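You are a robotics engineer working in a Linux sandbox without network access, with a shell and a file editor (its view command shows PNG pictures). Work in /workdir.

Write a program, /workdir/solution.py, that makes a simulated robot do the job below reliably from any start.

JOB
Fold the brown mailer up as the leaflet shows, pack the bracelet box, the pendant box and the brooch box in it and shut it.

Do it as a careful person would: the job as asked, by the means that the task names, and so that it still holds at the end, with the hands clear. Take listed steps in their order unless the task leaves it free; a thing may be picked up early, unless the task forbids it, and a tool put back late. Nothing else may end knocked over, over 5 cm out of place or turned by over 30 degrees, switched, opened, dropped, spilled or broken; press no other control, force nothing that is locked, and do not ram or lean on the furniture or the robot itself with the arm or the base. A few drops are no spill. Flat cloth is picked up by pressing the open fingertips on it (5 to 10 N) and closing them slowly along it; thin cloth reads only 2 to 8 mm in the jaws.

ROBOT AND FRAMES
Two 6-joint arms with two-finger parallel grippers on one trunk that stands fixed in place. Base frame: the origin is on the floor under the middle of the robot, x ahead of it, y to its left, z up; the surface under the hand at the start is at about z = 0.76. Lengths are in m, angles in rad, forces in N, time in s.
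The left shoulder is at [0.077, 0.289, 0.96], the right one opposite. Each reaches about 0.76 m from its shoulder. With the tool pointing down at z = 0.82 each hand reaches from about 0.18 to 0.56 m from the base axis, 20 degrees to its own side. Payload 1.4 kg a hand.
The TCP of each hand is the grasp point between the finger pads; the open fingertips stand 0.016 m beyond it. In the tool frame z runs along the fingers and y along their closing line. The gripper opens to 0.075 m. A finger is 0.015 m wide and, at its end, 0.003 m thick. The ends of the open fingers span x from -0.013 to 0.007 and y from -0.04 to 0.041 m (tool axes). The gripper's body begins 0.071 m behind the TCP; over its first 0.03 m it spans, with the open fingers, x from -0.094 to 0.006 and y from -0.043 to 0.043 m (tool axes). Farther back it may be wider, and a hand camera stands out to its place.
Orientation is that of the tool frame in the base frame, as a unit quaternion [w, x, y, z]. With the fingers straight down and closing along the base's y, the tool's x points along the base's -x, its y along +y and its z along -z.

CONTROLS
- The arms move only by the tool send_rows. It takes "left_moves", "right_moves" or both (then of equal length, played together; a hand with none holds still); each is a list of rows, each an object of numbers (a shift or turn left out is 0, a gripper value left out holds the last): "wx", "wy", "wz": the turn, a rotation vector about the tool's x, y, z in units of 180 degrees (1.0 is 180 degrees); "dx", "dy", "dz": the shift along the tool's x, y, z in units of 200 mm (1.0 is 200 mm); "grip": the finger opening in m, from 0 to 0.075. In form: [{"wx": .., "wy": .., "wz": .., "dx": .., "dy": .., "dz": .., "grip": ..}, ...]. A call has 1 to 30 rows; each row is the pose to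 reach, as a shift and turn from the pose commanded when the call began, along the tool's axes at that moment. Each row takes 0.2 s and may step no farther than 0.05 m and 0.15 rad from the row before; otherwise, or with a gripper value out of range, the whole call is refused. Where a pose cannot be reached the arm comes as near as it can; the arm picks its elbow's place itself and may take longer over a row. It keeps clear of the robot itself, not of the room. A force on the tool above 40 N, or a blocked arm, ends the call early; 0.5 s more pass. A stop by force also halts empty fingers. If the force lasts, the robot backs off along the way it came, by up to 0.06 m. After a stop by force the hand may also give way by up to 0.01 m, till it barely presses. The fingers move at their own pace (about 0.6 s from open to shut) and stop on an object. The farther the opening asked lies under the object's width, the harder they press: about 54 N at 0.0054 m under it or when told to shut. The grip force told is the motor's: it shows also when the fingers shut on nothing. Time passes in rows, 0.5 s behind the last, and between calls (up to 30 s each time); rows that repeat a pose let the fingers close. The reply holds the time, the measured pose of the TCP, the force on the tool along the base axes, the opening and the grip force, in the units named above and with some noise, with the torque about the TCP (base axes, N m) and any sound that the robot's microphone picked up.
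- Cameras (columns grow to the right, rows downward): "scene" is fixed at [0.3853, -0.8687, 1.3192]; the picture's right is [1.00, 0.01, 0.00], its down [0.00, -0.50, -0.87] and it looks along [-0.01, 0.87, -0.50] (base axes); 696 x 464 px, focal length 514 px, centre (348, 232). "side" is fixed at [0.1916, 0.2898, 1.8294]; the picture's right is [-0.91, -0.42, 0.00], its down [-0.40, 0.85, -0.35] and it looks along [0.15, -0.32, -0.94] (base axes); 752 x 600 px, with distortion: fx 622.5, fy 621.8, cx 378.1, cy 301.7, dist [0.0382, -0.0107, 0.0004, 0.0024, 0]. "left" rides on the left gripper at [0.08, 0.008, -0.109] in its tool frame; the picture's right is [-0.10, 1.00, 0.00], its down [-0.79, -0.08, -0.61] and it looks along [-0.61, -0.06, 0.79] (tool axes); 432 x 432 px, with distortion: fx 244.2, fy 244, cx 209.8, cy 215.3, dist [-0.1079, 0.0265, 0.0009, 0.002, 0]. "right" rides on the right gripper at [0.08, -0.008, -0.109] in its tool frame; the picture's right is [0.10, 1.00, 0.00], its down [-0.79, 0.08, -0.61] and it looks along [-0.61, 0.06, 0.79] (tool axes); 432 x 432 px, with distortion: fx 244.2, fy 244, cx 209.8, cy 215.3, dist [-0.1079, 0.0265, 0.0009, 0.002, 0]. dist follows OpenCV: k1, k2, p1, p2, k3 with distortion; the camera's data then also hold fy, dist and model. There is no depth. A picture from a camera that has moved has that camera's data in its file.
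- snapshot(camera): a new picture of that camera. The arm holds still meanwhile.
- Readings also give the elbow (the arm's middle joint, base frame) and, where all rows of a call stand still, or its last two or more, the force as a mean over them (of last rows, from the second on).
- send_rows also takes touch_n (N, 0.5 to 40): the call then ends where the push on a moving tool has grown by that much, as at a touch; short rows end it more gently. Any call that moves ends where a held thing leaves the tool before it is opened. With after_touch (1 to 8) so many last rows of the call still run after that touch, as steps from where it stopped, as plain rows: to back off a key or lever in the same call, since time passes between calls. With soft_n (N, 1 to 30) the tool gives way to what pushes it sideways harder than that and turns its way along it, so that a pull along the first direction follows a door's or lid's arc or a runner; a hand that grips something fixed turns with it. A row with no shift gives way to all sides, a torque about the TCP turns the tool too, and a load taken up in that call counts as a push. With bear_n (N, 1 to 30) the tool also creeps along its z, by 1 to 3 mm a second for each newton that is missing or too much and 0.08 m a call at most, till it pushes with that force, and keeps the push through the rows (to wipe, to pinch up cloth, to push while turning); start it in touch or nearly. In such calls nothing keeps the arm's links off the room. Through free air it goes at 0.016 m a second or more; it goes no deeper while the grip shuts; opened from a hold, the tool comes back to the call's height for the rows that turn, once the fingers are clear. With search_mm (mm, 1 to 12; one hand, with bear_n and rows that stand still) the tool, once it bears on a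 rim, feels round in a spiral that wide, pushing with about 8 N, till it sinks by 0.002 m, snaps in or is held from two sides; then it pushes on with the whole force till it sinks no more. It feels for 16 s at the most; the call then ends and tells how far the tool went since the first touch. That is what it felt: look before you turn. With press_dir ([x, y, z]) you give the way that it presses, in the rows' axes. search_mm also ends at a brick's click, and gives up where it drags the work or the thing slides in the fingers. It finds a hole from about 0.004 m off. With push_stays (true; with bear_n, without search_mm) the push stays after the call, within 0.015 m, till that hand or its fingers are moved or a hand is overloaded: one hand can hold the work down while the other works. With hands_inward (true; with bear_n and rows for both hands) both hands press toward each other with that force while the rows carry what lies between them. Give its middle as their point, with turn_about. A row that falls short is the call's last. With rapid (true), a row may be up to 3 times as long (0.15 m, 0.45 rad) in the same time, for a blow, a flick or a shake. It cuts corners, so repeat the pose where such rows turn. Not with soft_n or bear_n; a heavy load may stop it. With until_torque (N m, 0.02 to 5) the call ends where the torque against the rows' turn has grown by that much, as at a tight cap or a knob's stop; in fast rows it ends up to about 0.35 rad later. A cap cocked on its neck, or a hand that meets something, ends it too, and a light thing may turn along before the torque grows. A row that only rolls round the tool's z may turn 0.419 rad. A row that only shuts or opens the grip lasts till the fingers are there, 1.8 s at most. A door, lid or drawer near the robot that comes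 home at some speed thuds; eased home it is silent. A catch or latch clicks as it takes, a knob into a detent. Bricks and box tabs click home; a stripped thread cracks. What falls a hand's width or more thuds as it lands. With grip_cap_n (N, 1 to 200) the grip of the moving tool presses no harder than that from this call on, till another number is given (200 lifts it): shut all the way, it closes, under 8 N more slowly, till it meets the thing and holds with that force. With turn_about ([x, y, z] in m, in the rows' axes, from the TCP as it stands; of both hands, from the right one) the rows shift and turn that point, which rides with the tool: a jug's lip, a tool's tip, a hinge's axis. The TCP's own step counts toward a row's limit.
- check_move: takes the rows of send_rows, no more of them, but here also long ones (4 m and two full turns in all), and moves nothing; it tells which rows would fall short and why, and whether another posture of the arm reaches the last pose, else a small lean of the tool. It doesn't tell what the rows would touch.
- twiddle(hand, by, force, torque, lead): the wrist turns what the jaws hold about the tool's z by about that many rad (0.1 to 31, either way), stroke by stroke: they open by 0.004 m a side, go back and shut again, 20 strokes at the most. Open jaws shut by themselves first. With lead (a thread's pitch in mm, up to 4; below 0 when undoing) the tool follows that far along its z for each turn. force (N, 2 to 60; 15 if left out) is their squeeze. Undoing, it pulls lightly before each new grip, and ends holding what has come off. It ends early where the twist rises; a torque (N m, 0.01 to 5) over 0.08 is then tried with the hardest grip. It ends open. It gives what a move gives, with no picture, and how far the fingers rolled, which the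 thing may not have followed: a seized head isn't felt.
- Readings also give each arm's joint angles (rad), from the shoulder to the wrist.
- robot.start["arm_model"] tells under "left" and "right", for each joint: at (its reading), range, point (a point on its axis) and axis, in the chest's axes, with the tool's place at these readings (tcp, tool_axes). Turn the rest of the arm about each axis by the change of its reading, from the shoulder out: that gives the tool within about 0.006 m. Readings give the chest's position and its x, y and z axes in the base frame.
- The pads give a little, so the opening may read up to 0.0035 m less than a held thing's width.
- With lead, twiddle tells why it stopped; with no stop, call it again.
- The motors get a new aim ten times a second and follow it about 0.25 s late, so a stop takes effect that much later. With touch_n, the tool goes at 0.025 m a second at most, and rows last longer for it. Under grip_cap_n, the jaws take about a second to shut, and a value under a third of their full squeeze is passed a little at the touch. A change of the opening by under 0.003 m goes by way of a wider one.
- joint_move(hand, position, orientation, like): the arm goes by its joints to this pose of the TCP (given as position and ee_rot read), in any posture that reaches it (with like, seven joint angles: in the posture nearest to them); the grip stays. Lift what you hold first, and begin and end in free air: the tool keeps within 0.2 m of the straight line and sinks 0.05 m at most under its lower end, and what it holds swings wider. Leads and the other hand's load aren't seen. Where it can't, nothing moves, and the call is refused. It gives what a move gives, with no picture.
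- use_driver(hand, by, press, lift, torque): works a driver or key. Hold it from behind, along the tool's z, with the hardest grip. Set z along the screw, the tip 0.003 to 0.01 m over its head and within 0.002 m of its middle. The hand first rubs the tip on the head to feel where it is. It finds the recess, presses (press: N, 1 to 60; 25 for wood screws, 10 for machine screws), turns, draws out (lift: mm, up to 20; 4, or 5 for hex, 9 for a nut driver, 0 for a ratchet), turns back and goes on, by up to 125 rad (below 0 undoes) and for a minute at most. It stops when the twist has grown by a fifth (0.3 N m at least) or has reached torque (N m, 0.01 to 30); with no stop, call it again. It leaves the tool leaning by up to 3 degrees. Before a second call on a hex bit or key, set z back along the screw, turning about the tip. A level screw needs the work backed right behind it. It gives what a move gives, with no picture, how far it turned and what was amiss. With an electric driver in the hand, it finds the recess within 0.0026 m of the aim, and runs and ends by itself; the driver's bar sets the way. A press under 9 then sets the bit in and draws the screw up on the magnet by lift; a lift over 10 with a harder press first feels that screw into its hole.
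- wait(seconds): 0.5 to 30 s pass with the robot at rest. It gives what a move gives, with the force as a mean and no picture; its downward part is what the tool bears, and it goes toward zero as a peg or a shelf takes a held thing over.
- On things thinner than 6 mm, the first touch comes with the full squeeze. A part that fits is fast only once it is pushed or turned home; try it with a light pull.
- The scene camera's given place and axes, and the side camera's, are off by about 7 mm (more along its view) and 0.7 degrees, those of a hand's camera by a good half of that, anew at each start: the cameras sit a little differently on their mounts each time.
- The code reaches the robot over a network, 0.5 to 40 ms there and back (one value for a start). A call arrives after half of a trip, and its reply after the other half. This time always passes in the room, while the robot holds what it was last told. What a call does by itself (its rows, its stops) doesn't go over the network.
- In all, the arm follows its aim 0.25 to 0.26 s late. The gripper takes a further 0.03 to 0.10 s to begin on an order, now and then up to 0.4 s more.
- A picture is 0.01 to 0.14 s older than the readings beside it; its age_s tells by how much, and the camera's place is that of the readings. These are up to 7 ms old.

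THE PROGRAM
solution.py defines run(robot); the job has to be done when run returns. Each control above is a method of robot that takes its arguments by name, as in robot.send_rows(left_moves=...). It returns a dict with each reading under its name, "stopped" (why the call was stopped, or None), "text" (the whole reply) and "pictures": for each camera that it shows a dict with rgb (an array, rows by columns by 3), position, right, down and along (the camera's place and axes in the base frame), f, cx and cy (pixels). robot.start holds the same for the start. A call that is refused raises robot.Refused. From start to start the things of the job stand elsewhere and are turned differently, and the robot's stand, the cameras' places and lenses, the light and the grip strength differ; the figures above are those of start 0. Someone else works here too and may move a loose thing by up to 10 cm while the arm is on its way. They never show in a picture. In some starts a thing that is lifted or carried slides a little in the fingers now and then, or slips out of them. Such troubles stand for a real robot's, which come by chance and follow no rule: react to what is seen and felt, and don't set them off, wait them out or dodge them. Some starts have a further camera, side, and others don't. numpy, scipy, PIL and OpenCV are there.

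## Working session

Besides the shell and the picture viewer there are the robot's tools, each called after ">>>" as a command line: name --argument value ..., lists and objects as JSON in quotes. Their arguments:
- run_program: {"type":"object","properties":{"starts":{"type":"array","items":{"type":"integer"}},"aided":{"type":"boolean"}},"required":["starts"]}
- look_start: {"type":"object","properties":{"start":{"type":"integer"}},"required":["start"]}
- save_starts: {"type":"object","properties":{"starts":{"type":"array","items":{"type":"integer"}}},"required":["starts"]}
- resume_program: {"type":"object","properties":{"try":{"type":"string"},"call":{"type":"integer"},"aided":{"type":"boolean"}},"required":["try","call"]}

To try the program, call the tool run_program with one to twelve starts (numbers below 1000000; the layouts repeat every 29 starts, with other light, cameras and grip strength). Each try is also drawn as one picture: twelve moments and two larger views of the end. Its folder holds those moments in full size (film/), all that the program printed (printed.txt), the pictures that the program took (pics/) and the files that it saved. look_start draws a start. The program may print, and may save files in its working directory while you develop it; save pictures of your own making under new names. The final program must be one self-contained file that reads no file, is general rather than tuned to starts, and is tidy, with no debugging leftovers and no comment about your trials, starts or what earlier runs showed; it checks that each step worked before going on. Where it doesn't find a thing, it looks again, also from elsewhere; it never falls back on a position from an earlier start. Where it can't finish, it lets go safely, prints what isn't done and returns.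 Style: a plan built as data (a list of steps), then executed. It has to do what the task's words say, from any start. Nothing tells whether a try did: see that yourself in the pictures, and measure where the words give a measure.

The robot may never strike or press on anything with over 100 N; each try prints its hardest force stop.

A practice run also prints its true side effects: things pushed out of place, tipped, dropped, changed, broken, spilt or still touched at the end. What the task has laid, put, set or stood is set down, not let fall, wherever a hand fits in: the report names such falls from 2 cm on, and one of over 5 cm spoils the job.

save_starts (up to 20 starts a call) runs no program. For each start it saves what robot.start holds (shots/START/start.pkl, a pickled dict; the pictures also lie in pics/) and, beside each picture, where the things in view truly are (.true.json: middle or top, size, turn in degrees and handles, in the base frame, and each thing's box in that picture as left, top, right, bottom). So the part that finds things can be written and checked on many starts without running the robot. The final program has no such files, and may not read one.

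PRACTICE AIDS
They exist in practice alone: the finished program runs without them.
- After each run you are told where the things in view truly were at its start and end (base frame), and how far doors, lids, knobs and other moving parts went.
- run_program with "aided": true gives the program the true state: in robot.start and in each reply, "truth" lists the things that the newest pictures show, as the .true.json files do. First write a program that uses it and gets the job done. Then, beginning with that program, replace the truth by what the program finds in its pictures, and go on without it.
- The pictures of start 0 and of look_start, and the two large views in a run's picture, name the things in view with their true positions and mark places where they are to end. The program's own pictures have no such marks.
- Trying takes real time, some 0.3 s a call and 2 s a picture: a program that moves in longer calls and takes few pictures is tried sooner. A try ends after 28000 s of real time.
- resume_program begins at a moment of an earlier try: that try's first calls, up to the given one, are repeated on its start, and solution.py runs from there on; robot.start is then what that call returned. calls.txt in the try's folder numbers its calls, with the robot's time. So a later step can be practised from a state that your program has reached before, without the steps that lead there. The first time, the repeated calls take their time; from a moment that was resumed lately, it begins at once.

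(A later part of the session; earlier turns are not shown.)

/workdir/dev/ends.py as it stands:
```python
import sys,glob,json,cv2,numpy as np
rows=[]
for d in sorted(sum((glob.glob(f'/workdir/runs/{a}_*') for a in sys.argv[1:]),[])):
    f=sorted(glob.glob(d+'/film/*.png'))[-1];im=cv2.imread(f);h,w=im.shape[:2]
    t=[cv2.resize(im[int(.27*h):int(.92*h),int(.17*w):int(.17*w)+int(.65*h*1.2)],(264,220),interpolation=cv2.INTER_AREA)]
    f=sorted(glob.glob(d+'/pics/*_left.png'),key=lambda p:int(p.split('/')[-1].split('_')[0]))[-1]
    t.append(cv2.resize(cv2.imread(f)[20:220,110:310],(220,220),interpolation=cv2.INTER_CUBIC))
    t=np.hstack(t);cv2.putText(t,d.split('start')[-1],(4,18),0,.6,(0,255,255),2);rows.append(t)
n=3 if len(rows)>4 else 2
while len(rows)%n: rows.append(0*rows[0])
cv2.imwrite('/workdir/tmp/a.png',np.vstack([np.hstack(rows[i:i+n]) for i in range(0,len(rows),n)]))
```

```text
truly, at the end (base frame, m): brown mailer middle [0.42, 0.13, 0.761], turned -86.0 degrees; bracelet box middle [0.458, 0.131, 0.772], turned 92.0 degrees; pendant box middle [0.395, 0.159, 0.772], turned 93.0 degrees; brooch box middle [0.401, 0.071, 0.772], turned 94.0 degrees; brown mailer left wall top middle [0.413, 0.235, 0.833], turned to 90.1 degrees (shut 90.0, open 0.0); brown mailer right wall top middle [0.426, 0.025, 0.833], turned to 85.9 degrees (shut 90.0, open 0.0); brown mailer left front ear middle [0.374, 0.232, 0.798], turned to 89.6 degrees (shut 90.0, open 0.0); brown mailer left lid wing middle [0.414, 0.224, 0.804], turned to 96.8 degrees (shut 90.0, open 0.0); brown mailer left outer wall middle [0.413, 0.238, 0.797], turned to 89.6 degrees (shut 90.0, open 0.0); brown mailer right front ear middle [0.388, 0.023, 0.798], turned to 89.6 degrees (shut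 90.0, open 0.0); brown mailer left inner wall middle [0.413, 0.231, 0.797], turned to 89.3 degrees (shut 90.0, open 0.0); brown mailer right lid wing middle [0.426, 0.035, 0.803], turned to 94.7 degrees (shut 90.0, open 0.0); brown mailer right outer wall middle [0.427, 0.022, 0.797], turned to 89.6 degrees (shut 90.0, open 0.0); brown mailer right inner wall middle [0.426, 0.029, 0.798], turned to 93.5 degrees (shut 90.0, open 0.0); brown mailer left back ear middle [0.448, 0.237, 0.795], turned to 89.6 degrees (shut 90.0, open 0.0); brown mailer right back ear middle [0.462, 0.027, 0.795], turned to 89.6 degrees (shut 90.0, open 0.0)
truly, parts that move: brown mailer right front ear turns from 90 (shut) to 0 (open) degrees: -0 at the start, -66.3 to 155.1 on the way, 89.6 at the end; brown mailer right outer wall turns from 90 (shut) to 0 (open) degrees: 0 at the start, 0 to 90.3 on the way, 89.6 at the end; brown mailer right wall top turns from 90 (shut) to 0 (open) degrees: 0 at the start, -0.3 to 99.8 on the way, 85.9 at the end; brown mailer right inner wall turns from 90 (shut) to 0 (open) degrees: 0 at the start, -1.4 to 105.3 on the way, 93.5 at the end; brown mailer front wall turns from 90 (shut) to 0 (open) degrees: 0 at the start, 0 to 157.7 on the way, 86.4 at the end; earbud case lid turns from 0 (shut) to 105 (open) degrees: -0 at the start, -0 to -0 on the way, -0 at the end; brown mailer right back ear turns from 90 (shut) to 0 (open) degrees: 0 at the start, -77.5 to 156.2 on the way, 89.6 at the end; brown mailer back wall turns from 90 (shut) to 0 (open) degrees: -0 at the start, -0 to 161.1 on the way, 91.1 at the end
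The mailer is folded, packed and shut.

start 889: the program ran to its end; ended at 1103 s after 582 calls; force stops 0; side effects: none; picture: runs/095_start889/film.png
truly, at the start (base frame, m): brown mailer middle [0.436, 0.08, 0.761], turned -111.0 degrees; bracelet box middle [0.301, -0.331, 0.769], turned -58.0 degrees; brown mailer inside top [0.44, 0.078, 0.763], turned -111.0 degrees; pendant box middle [0.608, -0.258, 0.769], turned 40.0 degrees; brooch box middle [0.478, -0.177, 0.769], turned -15.0 degrees; brown mailer right front ear middle [0.294, -0.01, 0.761], turned to -0.0 degrees (shut 90.0, open 0.0); brown mailer front wall middle [0.341, 0.116, 0.761], turned to 0.0 degrees (shut 90.0, open 0.0); brown mailer right inner wall middle [0.357, -0.126, 0.761], turned to 0.0 degrees (shut 90.0, open 0.0); brown mailer right outer wall middle [0.384, -0.054, 0.761], turned to 0.0 degrees (shut 90.0, open 0.0); brown mailer right wall top middle [0.37, -0.091, 0.761], turned to 0.0 degrees (shut 90.0, open 0.0); brown mailer left front ear middle [0.391, 0.242, 0.761], turned to -0.0 degrees (shut 90.0, open 0.0); brown mailer right back ear middle [0.482, -0.082, 0.761], turned to 0.0 degrees (shut 90.0, open 0.0); brown mailer back wall middle [0.531, 0.043, 0.761], turned to -0.0 degrees (shut 90.0, open 0.0); brown mailer left outer wall middle [0.488, 0.214, 0.761], turned to 0.0 degrees (shut 90.0, open 0.0); brown mailer right lid wing middle [0.581, -0.109, 0.761], turned to 0.0 degrees (shut 90.0, open 0.0); brown mailer left wall top middle [0.502, 0.251, 0.761], turned to 0.0 degrees (shut 90.0, open 0.0)
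truly, at the end (base frame, m): brown mailer middle [0.423, 0.127, 0.761], turned -87.0 degrees; bracelet box middle [0.466, 0.124, 0.772], turned 93.0 degrees; brown mailer inside top [0.427, 0.127, 0.763], turned -87.0 degrees; pendant box middle [0.399, 0.159, 0.772], turned 93.0 degrees; brooch box middle [0.4, 0.083, 0.772], turned 91.0 degrees; brown mailer left wall top middle [0.418, 0.232, 0.833], turned to 89.7 degrees (shut 90.0, open 0.0); brown mailer right wall top middle [0.428, 0.022, 0.833], turned to 83.9 degrees (shut 90.0, open 0.0); brown mailer left front ear middle [0.379, 0.23, 0.798], turned to 89.6 degrees (shut 90.0, open 0.0); brown mailer left lid wing middle [0.418, 0.221, 0.804], turned to 95.3 degrees (shut 90.0, open 0.0); brown mailer left outer wall middle [0.417, 0.235, 0.797], turned to 89.6 degrees (shut 90.0, open 0.0); brown mailer right front ear middle [0.389, 0.02, 0.798], turned to 89.6 degrees (shut 90.0, open 0.0); brown mailer left inner wall middle [0.418, 0.228, 0.798], turned to 89.7 degrees (shut 90.0, open 0.0); brown mailer right lid wing middle [0.428, 0.032, 0.803], turned to 94.8 degrees (shut 90.0, open 0.0); brown mailer right outer wall middle [0.428, 0.019, 0.797], turned to 89.6 degrees (shut 90.0, open 0.0); brown mailer right inner wall middle [0.428, 0.026, 0.798], turned to 95.5 degrees (shut 90.0, open 0.0); brown mailer left back ear middle [0.453, 0.234, 0.795], turned to 89.6 degrees (shut 90.0, open 0.0)
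truly, parts that move: brown mailer right front ear turns from 90 (shut) to 0 (open) degrees: -0 at the start, -65.8 to 154.7 on the way, 89.6 at the end; brown mailer front wall turns from 90 (shut) to 0 (open) degrees: 0 at the start, 0 to 157.4 on the way, 85.6 at the end; brown mailer right inner wall turns from 90 (shut) to 0 (open) degrees: 0 at the start, -1.5 to 109.2 on the way, 95.5 at the end; brown mailer right outer wall turns from 90 (shut) to 0 (open) degrees: 0 at the start, -0.1 to 90.3 on the way, 89.6 at the end; brown mailer right wall top turns from 90 (shut) to 0 (open) degrees: 0 at the start, 0 to 99.4 on the way, 83.9 at the end; brown mailer left front ear turns from 90 (shut) to 0 (open) degrees: -0 at the start, -60.5 to 157.8 on the way, 89.6 at the end; brown mailer right back ear turns from 90 (shut) to 0 (open) degrees: 0 at the start, -78.2 to 156.3 on the way, 89.6 at the end; brown mailer back wall turns from 90 (shut) to 0 (open) degrees: -0 at the start, -0.1 to 161.3 on the way, 91.1 at the end
The mailer is folded, packed and shut.
```

```bash
cd /workdir; python3 dev/ends.py 095; ls runs/095_start884 runs/095_start884/pics | tail -40; cat runs/095_start884/printed.txt | tail -20
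```

```text
605_scene.json
605_scene.png
607_right.json
607_right.png
608_scene.json
608_scene.png
610_right.json
610_right.png
613_left.json
613_left.png
614_right.json
614_right.png
615_scene.json
615_scene.png
617_right.json
617_right.png
618_scene.json
618_scene.png
620_right.json
620_right.png
622_right.json
622_right.png
625_left.json
625_left.png
626_right.json
626_right.png
627_scene.json
627_scene.png
629_right.json
629_right.png
630_scene.json
630_scene.png
632_right.json
632_right.png
635_left.json
635_left.png
636_right.json
636_right.png
637_scene.json
637_scene.png
Trouble while trying to move the boxes out of the way: an arm was stopped: stopped in row 4 (right hand): the held thing left the tool; the commanded pose is now the measured one.
Trouble while trying to pack the bracelet box: an arm was stopped: stopped in row 13 (right hand): the held thing left the tool; the commanded pose is now the measured one.
Trouble while trying to pack the bracelet box: the bracelet box is no longer where it was.
Trouble while trying to pack the bracelet box: the bracelet box is no longer where it was.
Trouble while trying to pack the bracelet box: the bracelet box is no longer where it was.
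Trouble while trying to pack the bracelet box: the bracelet box is no longer where it was.
Trouble while trying to pack the bracelet box: the bracelet box is no longer where it was.
Trouble while trying to pack the bracelet box: the bracelet box is no longer where it was.
Trouble while trying to pack the bracelet box: the bracelet box is no longer where it was.
Trouble while trying to pack the bracelet box: the bracelet box is no longer where it was.
Giving up: could not pack the bracelet box.
Not done: pack the bracelet box; pack the pendant box; pack the brooch box; fold the tuck flap; fold the right lid wing; fold the left lid wing; shut the lid
```

View /workdir/runs/095_start884/film.png

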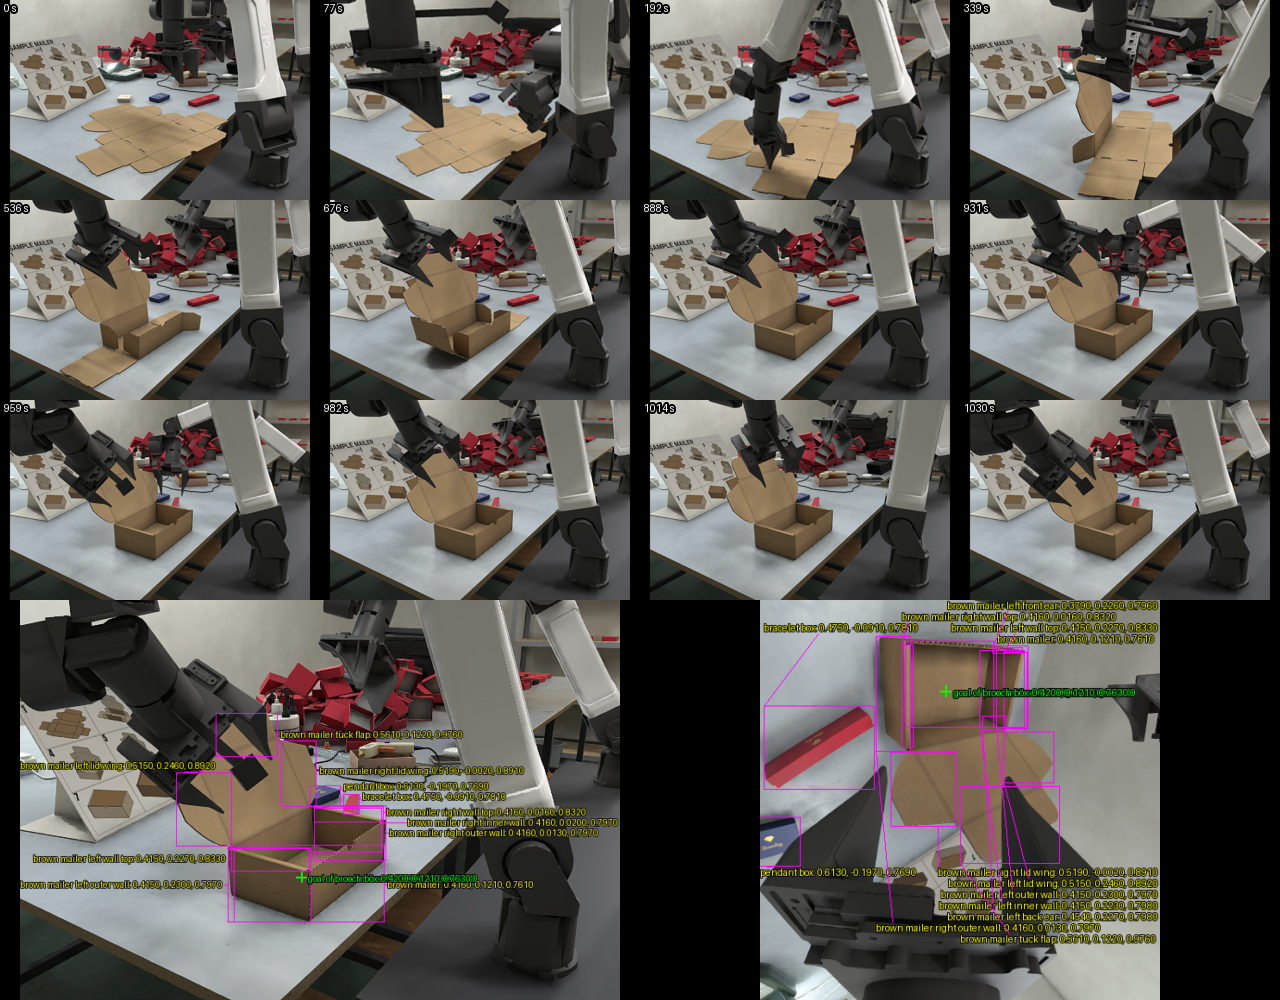

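View /workdir/tmp/a.png

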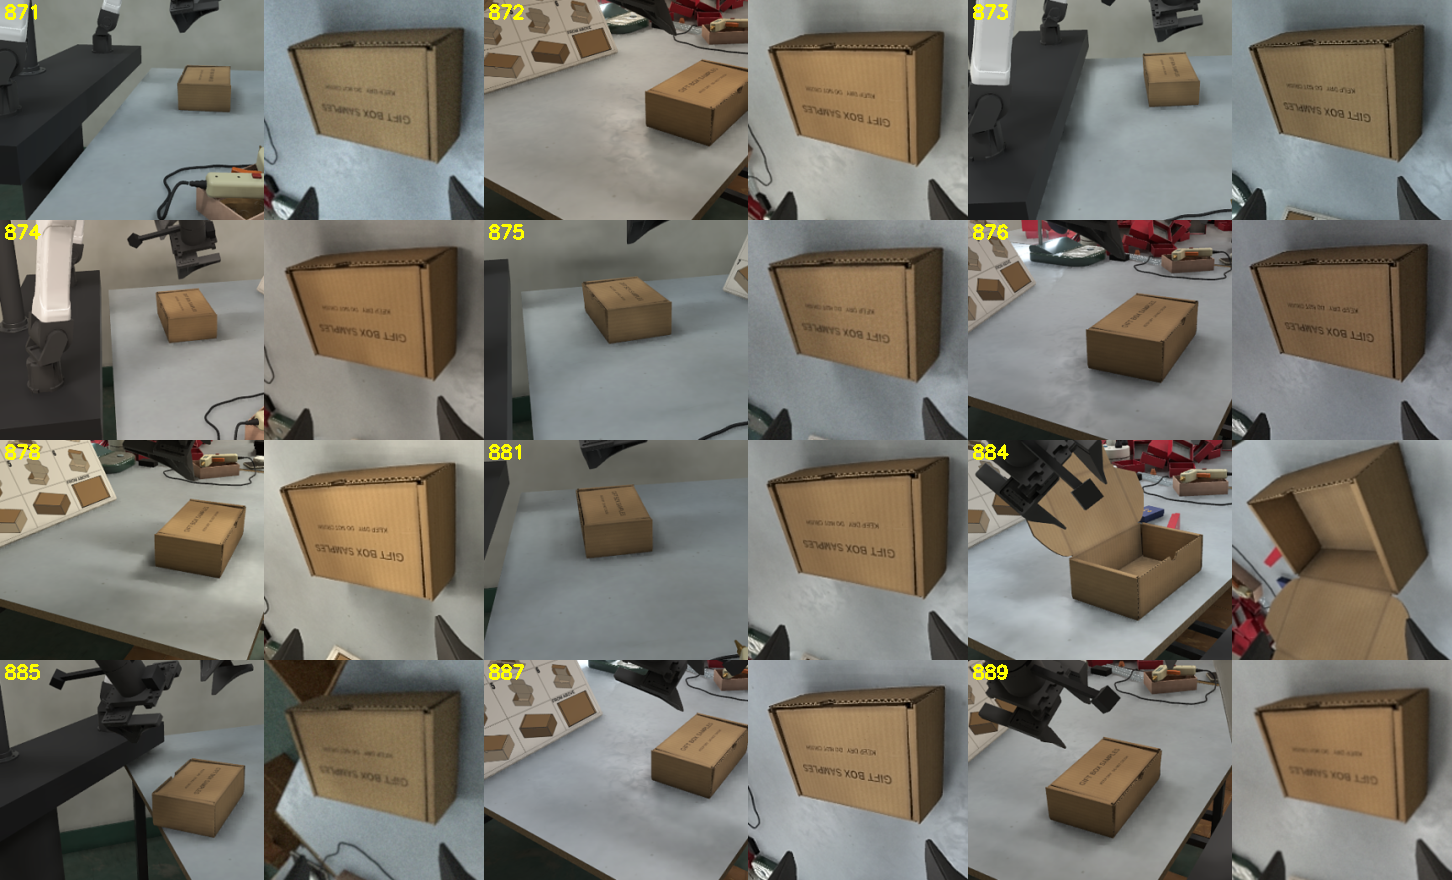

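```bash
cd /workdir; ls src dev; wc -l src/*; grep -n "^def \|^class \|    def " solution.py | head -200; cat dev/build.sh; cat dev/flow.py
```

```text
dev:
__pycache__
avg.png
build.sh
cal
cal.pkl
calfit.py
calfit2.py
chk.pkl
common.py
crop.py
dry.py
dryall.sh
e_tmp.py
ed.py
edge.py
ends.py
evb.py
evl.py
exp1.py
f.sh
feas.py
final.py
fitcol.py
flat0.py
flow.py
flow1.py
harness.py
kin.py
last.sh
lk.py
maps.py
maps2.py
mk.sh
mkcal.py
mkset.py
models.pkl
o.sh
outs.sh
ov.py
poses.npy
q.py
recal.py
rig0.py
s.sh
show.py
sol.py
t.sh
t1.py
t2.py
t3.py
t_cal.py
t_col.py
t_find.py
tips.py
tm.py
tr.py
try.py
tt.py
vw.py
why.py

src:
a_geom.py
b_card.py
c_vision.py
d_motion.py
e_strokes.py
f_look.py
g_job.py
h_plan.py
   208 src/a_geom.py
    92 src/b_card.py
   488 src/c_vision.py
   363 src/d_motion.py
   287 src/e_strokes.py
   208 src/f_look.py
   567 src/g_job.py
    98 src/h_plan.py
  2311 total
25:class Failed(Exception):
31:def rot(vector):
36:def turn(axis, degrees):
40:def rotvec(R):
44:def spin(R, vector):
48:def pose(R=np.eye(3), p=(0, 0, 0)):
54:def inv(T):
59:def put(T, points):
63:def about(axis, point, degrees):
68:def nudge(six):
72:def placed(x, y, heading):
76:def norm(vectors):
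80:def unit(vectors):
84:def box_distance(points, low, high):
89:def distance_to_box(points, name, where):
129:class Arm:
132:    def __init__(self, side):
139:    def links(self, q):
146:    def fk(self, q):
149:    def ik(self, T):
169:    def torques(frames, point, force):
173:    def weight(self, frames):
177:    def mount(self, trim):
180:    def true(self, q, trim=None):
185:    def eye(self, q, trim=None):
189:    def motor(self, T, force=(0, 0, 0)):
196:    def balls(self, T, gap):
205:def joint_room(q):
215:class Panel:
222:    def __post_init__(self):
233:    def fold(self, degrees):
236:    def point(self, radius, along):
240:    def outside(self, points):
244:def cut_panels():
245:    def both_sides(half):
248:    def both_ends(half):
275:def side_swings(side, outer, over, top=None):
281:def panel_frames(angles):
289:def card_distance(points, angles, skip=()):
303:def choices(*ranges):
307:def stated_pose(picture):
312:class View:
315:    def __init__(self, camera, picture, place, robot_balls, cast):
330:    def project(self, points, place=None):
341:    def colours(self, blur=.7):
344:    def table_cast(self):
355:    def hues(self, blur=.7):
359:    def brownness(self, blur=.7):
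364:    def likeness(self, name):
375:def sample(image, pixels):
382:def edge_marks(step=5):
401:def family(*names):
410:def stacked_frames(place, angles):
415:def card_depth(frames, eye, points):
428:def across(view, points, along, inward):
436:def marks_in_view(view, frames, marks):
443:def find_edges(view, frames, angles, reach, images):
471:class Fit:
480:def fit_card(views, place, angles, spreads, place_spread, camera_spread, reaches):
487:    def state(x):
519:def search_place(views, place, angles, reach, swing):
531:    def scores(places):
551:def search_angles(views, place, angles, trials):
573:def crease_trials(creases):
588:def read_mailer(views, place, guesses, creases, settled):
592:    def fit(place, angles, spreads, reaches):
597:    def refined(place, angles, creases):
604:    def merit(result):
621:def box_points(name):
626:def lying(name, x, y, yaw):
630:def symmetries(name):
635:def box_corners(name, where):
639:class BoxJudge:
642:    def __init__(self, view, name):
649:    def coloured(self, points):
653:    def behind_wall(self, points, tray):
658:    def scores(self, boxes, widths, tray=None):
673:def find_box(view, name, spots, tray=None):
689:def find_box_at_tray(views, name, place, angles, random):
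699:    def scores(boxes, widths):
718:def find_table_edges(views, place):
730:    def best_line(bearing):
741:def find_fingertip(view, pixel):
758:def calibrate(arms, views, place, reaches):
775:    def misses(x):
797:def tight(room, least, plenty):
802:def pointing(roll, lean, towards):
807:def tip_at(R, point, tip=TIP):
812:class Stroke:
824:    def __post_init__(self):
830:    def way(self, index):
833:    def after(self, moment):
837:class Rig:
840:    def __init__(self, robot):
857:    def frame(self):
860:    def table_room(self, points):
864:    def read_pose(self, side):
868:    def read_joints(self, side):
871:    def read_force(self, side):
875:    def read_gap(self, side):
878:    def hand(self, side):
882:    def take_readings_as_aim(self, side):
887:    def wait(self, seconds):
890:    def hear(self, reply):
894:    def play(self, tracks, rest=0, **options):
918:    def send(self, sides, count, **arguments):
942:    def settle(self, side):
951:    def glide(self, goals, speed=60, rest=0, **options):
978:    def move(self, side, poses, gaps=None, forces=(0, 0, 0), **options):
981:    def follow(self, stroke, part, **options):
984:    def grip(self, side, gap, squeeze=200):
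988:    def crowding(self, side, poses, gaps, angles=None, touches=(), shifts=np.eye(4), spare=0):
1005:    def near_body(balls):
1009:    def elbowing(balls, others):
1016:    def rate(self, stroke, keep=60):
1035:    def choose(self, first, *others, limit=4.0):
1053:    def travel(self, side, goal, gap, rest=0):
1061:        def route(bows, share):
1065:        def opening(share):
1068:        def strides(poses):
1102:    def load_crowding(self, side, poses):
1112:    def begin(self, stroke):
1115:    def feel_down(self, side, target, depth=7):
1125:    def press(self, hold, force, sideways=0):
1134:    def bear(self, stroke, moment, force):
1143:    def let_go(self, *holds):
1156:def compass(vector):
1160:def holding(side, spots, swings=(), on=("floor",)):
1170:def floor_holding(side, swings):
1174:def dragging(side, shifts, angles, alone):
1193:def facing(name, flip, tilt, slant=0.0, yaw=0.0):
1200:def on_face(name, swings, radii, along, proud=CARD / 2):
1205:def riding(name, swings, radii, along, flip, yaw):
1210:def prying(side, name, along, swings, radii, pushes):
1229:def front_raising(side):
1238:def wing_creasing(side):
1244:def back_raising(side, angles):
1264:def side_raising(side):
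1273:def side_rolling(side, angles):
1299:def ear_folding(side, end, angles):
1317:def wall_holding(side, shifts=np.eye(4)[None], swings=()):
1327:def flap_twisting(side, angles, lid, flap, radius=42):
1338:def wing_rolling(side, angles):
1353:def flap_tucking(side, angles):
1369:def lid_pressing(side, angles):
1381:def carrying(side, name, origin, targets, costs, lift, askew):
1395:def pulling(side, name, first, last):
1404:def nudging(side, name, where, way):
1416:def berths(name, others):
1430:def viewing(side, camera, target, bearing, lean, distance):
1445:class Watcher(Rig):
1448:    def __init__(self, robot):
1461:    def view_of(self, camera, picture):
1476:    def view(self, camera):
1479:    def park(self, side):
1483:    def aim_camera(self, side, target, bearing, lean, distance):
1487:    def stand_by(self, side, aside=0):
1491:    def survey_poses(self, side, count):
1517:    def find_blank(self):
1524:    def survey(self):
1545:    def look(self, creases=()):
1567:    def look_into_tray(self, views):
1576:    def lid_is_down(self):
1579:    def settled(self):
1583:    def at_tray(self, name):
1588:    def standing_sides(self):
1592:    def erected(self):
1595:    def overviews(self):
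1604:    def spot(self, name, views, reach=None):
1616:    def scan_table(self):
1634:    def search_box(self, name):
1644:class Station:
1661:class Job(Watcher):
1662:    def __init__(self, robot):
1667:    def follow_in_stages(self, stroke, cuts, **options):
1672:    def hands_in_reach(self, place):
1677:    def within_reach(self, place):
1680:    def nearer(self):
1686:    def fetch(self, _):
1691:    def survey_again(self, _):
1695:    def drag(self, goal):
1709:    def pry(self, hold, stroke):
1718:        def along_edge(speed, *rows):
1737:    def expect_card_in(self, side):
1741:    def sweep(self, stroke, dwell=5):
1747:    def crease_wing(self, side):
1757:    def back_wall(self, side):
1778:    def front_wall(self, side):
1792:    def ears(self, side):
1805:    def raise_side(self, side):
1815:    def roll_side(self, side):
1829:    def latch_side(self, side):
1836:    def sink_tabs(self, side, astride):
1851:    def clamp(self, hold):
1857:    def unclamp(self, hold):
1861:    def slide_tray(self, side, goal):
1869:    def lean_lid(self, side):
1882:    def tuck_flap(self, side):
1901:    def lid_wing(self, side):
1919:    def lead_flap_in(self, tuck, press):
cat /workdir/src/[a-z]_*.py > /workdir/dev/sol.py
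import sys; sys.path.insert(0,'/workdir/dev')
from harness import *
def run(robot):
    j=Dev(robot)
    def f():
        j.ready();j.save();j.execute(build_plan())
    j.do(f)
```

```bash
cd /workdir; sed -n 1,24p solution.py; sed -n 84,95p solution.py; sed -n 205,214p solution.py; sed -n 296,380p solution.py; sed -n 614,717p solution.py
```

```text
"""Folds the brown mailer, packs the three jewellery boxes in it and shuts it.

Lengths are in mm, forces in N, joint angles in rad and all other angles in degrees.
The mailer's frame has its origin under the middle of its floor, X towards the lid and Y to the left.
"""
from collections import Counter
from contextlib import suppress
from dataclasses import dataclass, field, replace
from itertools import chain, compress, islice, product
from typing import Callable

import cv2
import numpy as np
from scipy.optimize import least_squares
from scipy.spatial import KDTree
from scipy.spatial.transform import Rotation

TABLE = 760.0
BOX_SIZES = {"bracelet box": (150, 42, 19), "pendant box": (80, 54, 19), "brooch box": (54, 54, 19)}
SIGN = {"left": 1, "right": -1}
OTHER = {"left": "right", "right": "left"}
EX, EY, EZ = np.eye(3)


def box_distance(points, low, high):
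    beyond = np.maximum(np.subtract(low, points), np.subtract(points, high))
    return norm(np.maximum(beyond, 0)) + np.minimum(beyond.max(-1), 0)


def distance_to_box(points, name, where):
    half = np.divide(BOX_SIZES[name], 2)
    return box_distance(put(inv(where), points), -half, half)


# ---------------------------------------------------------------- the arms

def joint_room(q):
    return np.minimum(q - JOINT_LOW, JOINT_HIGH - q).min(-1)


# ---------------------------------------------------------------- the mailer

CARD = 2.8


@dataclass
            local = points @ np.swapaxes(back[..., :3, :3], -1, -2) + back[..., None, :3, 3]
            nearest = np.minimum(nearest, np.hypot(np.maximum(panel.outside(local), 0), local[..., 2] - CARD / 2))
    return nearest - CARD / 2


# ---------------------------------------------------------------- seeing

def choices(*ranges):
    return np.stack(np.meshgrid(*ranges, indexing="ij")).reshape(len(ranges), -1).astype(float)


def stated_pose(picture):
    u, _, v = np.linalg.svd(np.transpose([picture["right"], picture["down"], picture["along"]]))
    return pose(u @ v, np.multiply(picture["position"], 1000))


class View:
    """A picture and the pose of the camera that took it."""

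    def __init__(self, camera, picture, place, robot_balls, cast):
        self.camera, self.pose, self.rgb, self.cast = camera, place, np.asarray(picture["rgb"], np.uint8), cast
        self.focal = np.array([picture["f"], picture.get("fy", picture["f"])])
        self.centre = np.array([picture["cx"], picture["cy"]])
        self.lens = np.array(picture.get("dist", np.zeros(5)), float)
        self.size = np.array(self.rgb.shape[1::-1])
        self.open = np.ones(self.rgb.shape[:2], np.uint8)
        for ball in robot_balls:
            ahead = put(inv(place), ball[:3])
            if ahead[2] > ball[3] + 20 and norm(ahead[:2]) - ball[3] < 1.3 * ahead[2]:
                rim = ball[:3] + ball[3] * unit(choices(*[(-1, -.3, .3, 1)] * 3).T)
                cv2.fillConvexPoly(self.open, cv2.convexHull(self.project(rim)[0].astype(np.int32)), 0)
        if camera in SIGN:
            self.open[int(self.centre[1] + .36 * self.focal[1]):] = 0

    def project(self, points, place=None):
        """The pixels of points in the base frame, and whether they lie in the picture."""
        back = inv(self.pose if place is None else place)
        ahead = points @ np.swapaxes(back[..., :3, :3], -1, -2) + back[..., None, :3, 3]
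        flat = np.clip(ahead[..., :2] / np.maximum(ahead[..., 2:], 1), -1.5, 1.5)
        k1, k2, p1, p2, k3 = self.lens
        r = (flat ** 2).sum(-1, keepdims=True)
        bent = flat * (1 + r * (k1 + r * (k2 + r * k3)) + 2 * flat @ [[p2], [p1]]) + r * (p2, p1)
        pixels = bent * self.focal + self.centre
        return pixels, (ahead[..., 2] > 30) & (r[..., 0] < 2.1) & ((pixels > 3) & (pixels < self.size - 4)).all(-1)

    def colours(self, blur=.7):
        return cv2.GaussianBlur(np.float32(self.rgb) / np.float32(self.cast), (0, 0), blur)

    def table_cast(self):
        """The colour that the grey table has in this picture, scaled to a mean of 1."""
        pixels, inside = self.project(choices(range(200, 660, 10), range(-350, 450, 10), [TABLE]).T)
        colours = sample(self.colours(1.5), pixels[inside & (sample(self.open, pixels) > 0)]) + 1
        if len(colours) < 50:
            return self.cast
        colours = colours[colours.min(1) >= .6 * np.percentile(colours.min(1), 90)]
        warmth = colours[:, 0] / colours[:, 2]
        grey = np.median(colours[warmth < 1.12 * np.percentile(warmth, 15)], 0) * self.cast
        return grey / grey.mean()

    def hues(self, blur=.7):
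        red, green, blue = np.moveaxis(np.log(self.colours(blur) + 8), -1, 0)
        return red - green, green - blue, green

    def brownness(self, blur=.7):
        """About 0.6 on card and about 0 on the table."""
        red, yellow, _ = self.hues(blur)
        return np.clip(np.minimum(red / .33, yellow / .45), 0, .65)

    def likeness(self, name):
        """1 where the picture has the colour of that box and 0 where it has not."""
        red, yellow, _ = self.hues(1)
        if name == "bracelet box":
            return np.clip((red - 2 * np.maximum(yellow, 0) - .15) / .3, 0, 1)
        if name == "pendant box":
            return np.clip((-yellow - np.maximum(red, 0) - .04) / .12, 0, 1)
        cream = np.float32(np.interp(self.brownness(1), (.04, .19, .42, .55), (0, 1, 1, 0)))
        return cv2.morphologyEx(cream, cv2.MORPH_OPEN, np.ones((5, 5)))


def sample(image, pixels):
    flat = np.float32(pixels).reshape(-1, 2)
    rows = np.resize(flat, (len(flat) // 1024 + 1, 1024, 2))
    values = cv2.remap(image, rows, None, cv2.INTER_LINEAR, borderMode=cv2.BORDER_REPLICATE)
    return values.reshape(-1, *image.shape[2:])[:len(flat)].reshape(pixels.shape[:-1] + image.shape[2:])

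        suspects = {name for name in best.angles if family(name) & best.amiss} - settled
        other = refined(best.place, best.angles, suspects | set(creases))
        best = other if merit(other) > merit(best) + 20 else best
    fit(best.place, best.angles, {}, (9, 5, 3))
    return best


def box_points(name):
    """Points all over a box's underside, in its own frame."""
    return choices(np.linspace(-.5, .5, 7), (-.5, 0, .5), (-.5,)).T * BOX_SIZES[name]


def lying(name, x, y, yaw):
    return pose(p=BOX_SIZES[name][2] / 2 * EZ) @ placed(x, y, yaw)


def symmetries(name):
    length, width, _ = BOX_SIZES[name]
    return pose(turn(EZ, np.arange(0, 360, 90 if length == width else 180)))


def box_corners(name, where):
    return put(where[..., None, :, :], choices(*[(-.5, .5)] * 3).T * BOX_SIZES[name])


class BoxJudge:
    """Rates poses of a box by how well its outline fits one picture."""

    def __init__(self, view, name):
        self.view, self.name, self.size = view, name, np.array(BOX_SIZES[name], float)
        self.image = np.dstack([view.likeness(name), view.hues(1)[2], view.open])
        self.normals = np.repeat([EX, EY, -EX, -EY], 7, 0)
        along = np.cross(EZ, self.normals) * np.tile(np.linspace(-.85, .85, 7), 4)[:, None]
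        self.rim = (self.normals + along + EZ) * self.size / 2

    def coloured(self, points):
        pixels, inside = self.view.project(points)
        return inside & (sample(cv2.blur(self.image[..., 0] * self.view.open, (7, 7)), pixels) > .25)

    def behind_wall(self, points, tray):
        points, eye = put(inv(tray), points), put(inv(tray), self.view.pose[:3, 3])
        at_rim = points + (eye - points) * np.maximum(73 - points[..., 2:], 0) / (eye[2] - points[..., 2:])
        return np.not_equal(*((np.abs(each[..., :2]) < (65, 100)).all(-1) for each in (points, at_rim)))

    def scores(self, boxes, widths, tray=None):
        if len(boxes) > 2000:
            return np.concatenate([self.scores(half, widths, tray) for half in np.array_split(boxes, 2)])
        top, out = put(boxes[:, None], self.rim), spin(boxes[:, None], self.normals)
        facing_eye = ((self.view.pose[:3, 3] - top) * out).sum(-1, keepdims=True) > 0
        foot, steps = top - self.size[2] * boxes[:, None, :3, 2] * facing_eye, np.multiply.outer(widths, out)
        pixels, inside = self.view.project(np.stack([foot - steps, top - 2 * steps, foot + steps]))
        colour, light, seen = np.moveaxis(sample(self.image, pixels), -1, 0)
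        contrast = (light[1] - light[2]) * (1 if self.name == "brooch box" else -1)
        match = (.8 * colour[0] + .2 * colour[1] - colour[2]) * np.interp(contrast, (-.05, .12), (.3, 1))
        if tray is not None:
            match = np.where(self.behind_wall(foot + steps, tray), .6 - colour[2], match)
        return (match * inside.all(0) * seen.min(0)).mean((0, 2))


def find_box(view, name, spots, tray=None):
    """The pose, near one of the spots, at which a box lying flat fits the picture best, and how well (up to 1)."""
    judge, floor = BoxJudge(view, name), pose(p=CARD * (tray is not None) * EZ)
    spots = spots[judge.coloured(np.c_[spots, np.full(len(spots), TABLE + judge.size[2])])]
    if not len(spots):
        return None, 0
    number, yaw = choices(range(len(spots)), range(0, 360 // len(symmetries(name)), 10))
    places = np.c_[spots[number.astype(int)], yaw]
    best = places[judge.scores(floor @ lying(name, *places.T), [7], tray).argmax()]
    for step in (2.5, 1.5, 1, .5, .3):
        near = best + step * choices(*[range(-2, 3)] * 3).T
        best = near[judge.scores(floor @ lying(name, *near.T), [1.5, 3, 6], tray).argmax()]
    where = floor @ lying(name, *best)
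    return where, judge.scores(where[None], [6])[0]


def find_box_at_tray(views, name, place, angles, random):
    """The same from several pictures, for a box that lies in the tray or leans on it."""
    judges, frames = [BoxJudge(view, name) for view in views], stacked_frames(place, angles)
    spots = put(placed(*place), choices(range(-63, 64, 9), range(-171, 110, 9), range(12, 90, 10)).T)
    coloured = np.array([judge.coloured(spots + 5 * EZ) for judge in judges])
    hidden = np.array([card_depth(frames, view.pose[:3, 3], spots + 5 * EZ) > 0 for view in views])
    spots = spots[(coloured | hidden).all(0) & (coloured & ~hidden).any(0)]
    if not len(spots):
        return None, 0

    def scores(boxes, widths):
        afloat = np.abs(box_corners(name, boxes)[..., 2].min(-1) - TABLE - CARD)
        tilt = norm(boxes[:, :2, 2])
        return (np.mean([judge.scores(boxes, widths, placed(*place)) for judge in judges], 0)
                - np.minimum(.006 * afloat, .08) - np.minimum(.3 * tilt, .04))

    yaw, pitch = choices(range(0, 180, 15), (0, -20, 20, -40, 40, -65, 65))
    boxes = pose(turn(EZ, yaw) @ turn(EY, pitch), random.permutation(spots)[:300, None]).reshape(-1, 4, 4)
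    boxes = boxes[box_corners(name, boxes)[..., 2].min(-1) > TABLE - 12]
    for size in np.geomspace(1, .12, 9):
        best = boxes[np.argsort(-scores(boxes, [2 + 6 * size]))[:int(2 + 10 * size)]]
        shakes = nudge(random.normal(size=(80, 1, 6)) * size * (.15, .15, .1, 5, 5, 5))
        boxes = np.r_[best, (best @ shakes).reshape(-1, 4, 4)]
    level = [find_box(view, name, np.unique(spots[:, :2], axis=0), placed(*place)) for view in views]
    boxes = np.array([boxes[0]] + [where for where, score in level if score])
    best = (scores(boxes, [3, 6]) - .04 * (np.arange(len(boxes)) == 0)).argmax()
    return boxes[best], max(judge.scores(boxes, [5])[best] for judge in judges)
```

```bash
cd /workdir; sed -n 1378,1490p solution.py; sed -n 1545,1666p solution.py
```

```text
                  -np.outer(pushes, EZ), swings, ("lid",))


def carrying(side, name, origin, targets, costs, lift, askew):
    """Grips a box across its width, and sets it down at one of the targets; one gripped askew turns square in the fingers."""
    length, width, height = BOX_SIZES[name]
    alike = symmetries(name)
    grips = np.r_[choices((-20, 0, 10, 17, 24, 32, 45), (0, min(length / 2 - 22, 14)), [4]).T, [(52, length / 2 - 10, 8)]]
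    first, flip, target, grip = choices(range(len(alike)), (0, 180), range(len(targets)), range(len(grips))).astype(int)
    slant, along, up = grips[grip].T
    met, held = (tip_at(turn(EZ, yaw) @ pointing(0, slant, 180), np.c_[-along, 0 * up, up - height / 2]) for yaw in (askew, 0))
    pick, drop = origin @ alike[first] @ met, targets[target] @ pose(turn(EZ, flip)) @ held
    poses = pose(p=np.outer((60, 0, lift, lift, 30, 0), EZ)) @ np.stack([pick] * 3 + [drop] * 3, 1)
    return Stroke(side, poses, ((slant - 10) / 40) ** 2 + along / 100 + costs[target],
                  width + np.array([21, 21, 4, 4, 4, 4]), touches=(name, "floor", "table"))


def pulling(side, name, first, last):
    """The pads' ends bear on a box's top and draw its middle from the first point to the last."""
    points = np.array([first, first, first, last, last, last]) + np.outer((45, 13, 11, 11, 13, 45), EZ)
    lean, towards, nearer = choices(range(10, 38, 9), range(140, 241, 10), (0, 10, 15))[..., None]
    forces = np.outer((0, 0, -6, -6, 0, 0), EZ) + np.outer((0, 0, 1, 2.5, 0, 0), unit(last - first))
    poses = tip_at(pointing(towards - 180, lean, towards), points + spin(turn(EZ, towards), EX) * nearer[..., None])
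    return Stroke(side, poses, ((lean / 60) ** 2 + nearer / 20)[:, 0], 0, forces, touches=(name, "table"))


def nudging(side, name, where, way):
    """Shut fingers go down between a box and the tray's wall and push the box that way."""
    inward, corners = unit(way), box_corners(name, where)
    edge = corners[np.argsort(corners @ inward)[:4]].mean(0) * (1, 1, 0) + (corners[:, 2].min() + 8) * EZ
    start = np.clip(edge - 8 * inward, (-60, -95, 9), (60, 95, 60))
    points = np.array([start, start, edge + way - 3 * inward, start, start]) + np.outer((90, 0, 0, 20, 90), EZ)
    flip, lean, slant = choices((0, 180), range(10, 36, 5), range(-30, 31, 10))[..., None]
    axes = turn(inward, slant) @ pointing(compass(inward) + 90 + flip, lean, compass(inward))
    return Stroke(side, tip_at(axes, points), ((lean / 40) ** 2 + (slant / 30) ** 2)[:, 0],
                  touches=(name, "floor", "front wall", "left inner wall", "right inner wall"))


def berths(name, others):
    """Places for a box in the tray and their costs; it is tilted a little, so that the fingers stay clear of the wall."""
    length, width, height = BOX_SIZES[name]
    end = min(51, 84 - length / 2)
    spots = np.r_[[(*BERTHS[name], 0)], choices((-24, 0, 26), np.linspace(-end, end, 5), (0, 22, 41)).T]
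    level = pose(turn(EZ, 90), spots + (CARD + height / 2) * EZ)
    middle = put(level[:, None], box_points(name) * (1, 1, 0))
    room = np.min([distance_to_box(middle, *other).min(1) for other in others.items()] + [np.full(len(spots), 99)], 0)
    spot = spots[(tight(room, 0, 4) + norm((spots - spots[0]) / (90, 250, 25))).argmin()]
    tilt = np.array([6, 9, 12, 15, 18.0])
    rise = (height * np.cos(np.radians(tilt)) + width * np.sin(np.radians(tilt))) / 2
    return pose(turn(EY, -np.sign(spot[0]) * tilt) @ turn(EZ, 90), spot + np.outer(CARD + rise, EZ)), (tilt / 20) ** 2


def viewing(side, camera, target, bearing, lean, distance):
    """Poses in which the hand's camera has the target in the part of its picture that the fingers leave free."""
    roll, more_lean, aside, farther = choices(range(-90, 91, 15), range(-20, 21, 10), range(-45, 46, 15), (0, -40, -80))
    poses = tip_at(pointing(roll, lean + more_lean, bearing + aside), target, put(camera, np.outer(distance + farther, SIGHT)))
    cost = (roll / 90) ** 2 + (more_lean / 20) ** 2 + (aside / 40) ** 2 + (farther / 60) ** 2
    return Stroke(side, poses[:, None], cost, WIDE)


# ---------------------------------------------------------------- looking at the work

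TABLE_GRID = choices(range(120, 820, 5), range(-440, 720, 5), [TABLE]).T
OVERVIEWS = [("right", 300, -230), ("right", 440, -220), ("right", 580, -170),
             ("left", 300, 480), ("right", 450, 20), ("left", 340, 350), ("left", 560, 350)]


class Watcher(Rig):
    """Keeps track of the mailer and the boxes with the scene camera and the two hand cameras."""

    def __init__(self, robot):
        super().__init__(robot)
        pictures = robot.start["pictures"]
        self.scene_pose = stated_pose(pictures["scene"])
        for side, arm in self.arms.items():
            arm.camera = inv(self.read_pose(side)) @ stated_pose(pictures[side])
        self.seen_angles = dict(self.angles)
        self.packed = {}
        self.surveyed_at = None
        self.bare = np.zeros(len(TABLE_GRID), bool)
        self.casts = dict.fromkeys(("scene", *SIGN), np.ones(3))
        self.casts = {camera: self.view_of(camera, pictures[camera]).table_cast() for camera in self.casts}

    def view_of(self, camera, picture):
        balls = []
        for side, arm in self.arms.items():
            q = self.read_joints(side)
            upper_arm = put(arm.links(q)[1], choices((20,), (0,), range(-80, 250, 40)).T)
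            balls += [np.c_[arm.balls(arm.true(q), self.read_gap(side)), BALL_RADII * 1.1 + 4],
                      np.c_[upper_arm, np.full(len(upper_arm), 45)]]
        if camera == "scene":
            return View(camera, picture, self.scene_pose, np.concatenate(balls), self.casts[camera])
        arm = self.arms[camera]
        joints = arm.ik(stated_pose(picture) @ inv(arm.camera))
        view = View(camera, picture, arm.eye(joints), np.concatenate(balls), self.casts[camera])
        view.joints = joints
        return view

    def view(self, camera):
        return self.view_of(camera, self.robot.snapshot(camera=camera)["pictures"][camera])

    def park(self, side):
        s = SIGN[side]
        self.travel(side, inv(self.frame) @ pose(turn(EZ, 45 * s) @ DOWN, (235, 480 * s, 1010)), WIDE)

    def aim_camera(self, side, target, bearing, lean, distance):
        stroke, = self.choose(viewing(side, self.arms[side].camera, target, bearing, lean, distance))
        self.travel(side, stroke.poses[0], WIDE, rest=2)

    def stand_by(self, side, aside=0):
        """Takes a hand to where it is out of the way and its camera sees the mailer."""
        self.aim_camera(side, (25, 20 * SIGN[side], 60), (105 + aside) * SIGN[side], 38, 380)

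    def look(self, creases=()):
        """Measures the mailer and what lies in it; the creases named are searched over their whole range."""
        for aside in (0, 35, -25):
            for side in SIGN:
                with suppress(Failed):
                    self.stand_by(side, aside)
            views = [self.view(camera) for camera in (*SIGN, "scene")]
            fit = read_mailer(views, self.place, (self.angles, self.seen_angles), creases, self.settled())
            if fit.agreement > .72 and fit.support > 150:
                break
        else:
            raise Failed("the mailer cannot be made out in the pictures")
        self.place, self.angles = fit.place, fit.angles
        for side in self.standing_sides():
            self.angles.update({**side_swings(side, 90, 180), f"{side} front ear": 90, f"{side} back ear": 90})
        if self.angles["back wall"] + self.angles["lid"] > 160:
            self.angles.update({"left lid wing": 96, "right lid wing": 96})
        self.seen_angles = dict(self.angles)
        self.boxes.update({name: self.frame @ where for name, where in self.packed.items()})
        if self.erected() and self.angles["tuck flap"] < 30:
            self.look_into_tray(views[:2])

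    def look_into_tray(self, views):
        for name in BOX_SIZES:
            if name not in self.boxes or self.at_tray(name):
                where, score = find_box_at_tray(views, name, self.place, self.angles, self.random)
                if score > .4:
                    self.boxes[name] = where
        inside = {name: inv(self.frame) @ where for name, where in self.boxes.items()}
        self.packed = {name: where for name, where in inside.items() if (np.abs(box_corners(name, where)) < (76, 108, 67)).all()}

    def lid_is_down(self):
        return self.angles["back wall"] + self.angles["lid"] > 125

    def settled(self):
        """The creases of the tray, once work on the lid has begun and may hide them."""
        return set(self.angles) - family("lid") - {"back wall", "front wall"} if self.seen_angles["tuck flap"] > 30 else set()

    def at_tray(self, name):
        """Whether a box is in the tray or leans on it."""
        x, y, z = (inv(self.frame) @ self.boxes[name])[:3, 3]
        return abs(x) < 70 and abs(y) < 110 or z > 18

    def standing_sides(self):
        """Only a side that is rolled in stays upright."""
        return [side for side in SIGN if self.angles[f"{side} outer wall"] > 82]

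    def erected(self):
        return len(self.standing_sides()) == 2

    def overviews(self):
        """Pictures of the table from above, one part after another, as long as more are asked for."""
        for side, x, y in OVERVIEWS:
            try:
                self.aim_camera(side, put(inv(self.frame), (x, y, TABLE)), 180 - self.place[2], 10, 360)
            except Failed:
                continue
            yield self.view(side)

    def spot(self, name, views, reach=None):
        """Updates a box's pose from the picture that shows it best; tells whether one does."""
        spots = choices(range(170, 820, 8), range(-480, 620, 8)).T
        if reach and name in self.boxes:
            spots = spots[norm(spots - self.boxes[name][:2, 3]) < reach]
        found = [(*find_box(view, name, spots), view.camera) for view in views]
        where, score, _ = max(found, key=lambda each: each[1] - .25 * (each[2] == "scene"))
        if score > .45:
            alike = where @ symmetries(name)
            self.boxes[name] = alike[(alike[:, :3, 0] @ self.boxes.get(name, where)[:3, 0]).argmax()]
        return score > .45

    def scan_table(self):
        """Finds the three boxes, and the parts of the table on which a box could be put aside."""
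        views = [self.view("scene"), *islice(self.overviews(), 4)]
        for name in BOX_SIZES:
            self.spot(name, views[:4])
        seen, cluttered = False, False
        for view in views[1:] or views:
            pixels, inside = view.project(TABLE_GRID)
            inside &= sample(view.open, pixels) > 0
            red, yellow, light = sample(np.dstack(view.hues(1.5)), pixels).T
            grey = inside & (np.hypot(red, yellow) < .12)
            grey &= light > np.median(np.r_[light[grey], 0]) - .6
            seen, cluttered = seen | inside, cluttered | inside & ~grey
        covered = card_distance(put(inv(self.frame), TABLE_GRID), self.angles) < 12
        for name, where in self.boxes.items():
            covered |= distance_to_box(TABLE_GRID, name, where) < 25
        self.bare = (seen & ~cluttered | covered) & (self.table_room(TABLE_GRID) > 5)

    def search_box(self, name):
        """Looks for a box all over the table."""
        if not any(self.spot(name, [view]) for view in chain([self.view("scene")], self.overviews())):
            self.boxes.pop(name, None)
            raise Failed(f"the {name} is nowhere to be seen")


# ---------------------------------------------------------------- the job

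@dataclass
class Station:
    """Where the mailer has to lie for the hands to reach a piece of work."""
    place: tuple  # x, y and heading
    slack: float
    ground: list  # points of the mailer that need the table under them


FOR_BACK = Station((372, 124, 22), 18, [(216, 165, 0), (-50, 0, 0)])
FOR_FRONT = Station((424, 140, -3), 17, [(-144, 35, 0), (0, -145, 0)])
FOR_SIDES = Station((424, 140, -3), 30, [(-6, 261, 0), (-45, -75, 0)])
FOR_RIGHT_EDGE = Station((424, 140, -3), 70, [(-6, -261, 0)])
FOR_LID = Station((414, 120, 0), 12, [(-30, -45, 0)])
HANDY = {"right": np.array([450, -230]), "left": np.array([380, 430])}
PAD_REACH = 635  # farther out a hand leans so much that its pads do not touch what it presses on
EAR_LEAST = 74


class Job(Watcher):
    def __init__(self, robot):
        super().__init__(robot)
        self.set_aside = set()
        self.snags = []  # poses in which a hand could not get down to a box
```

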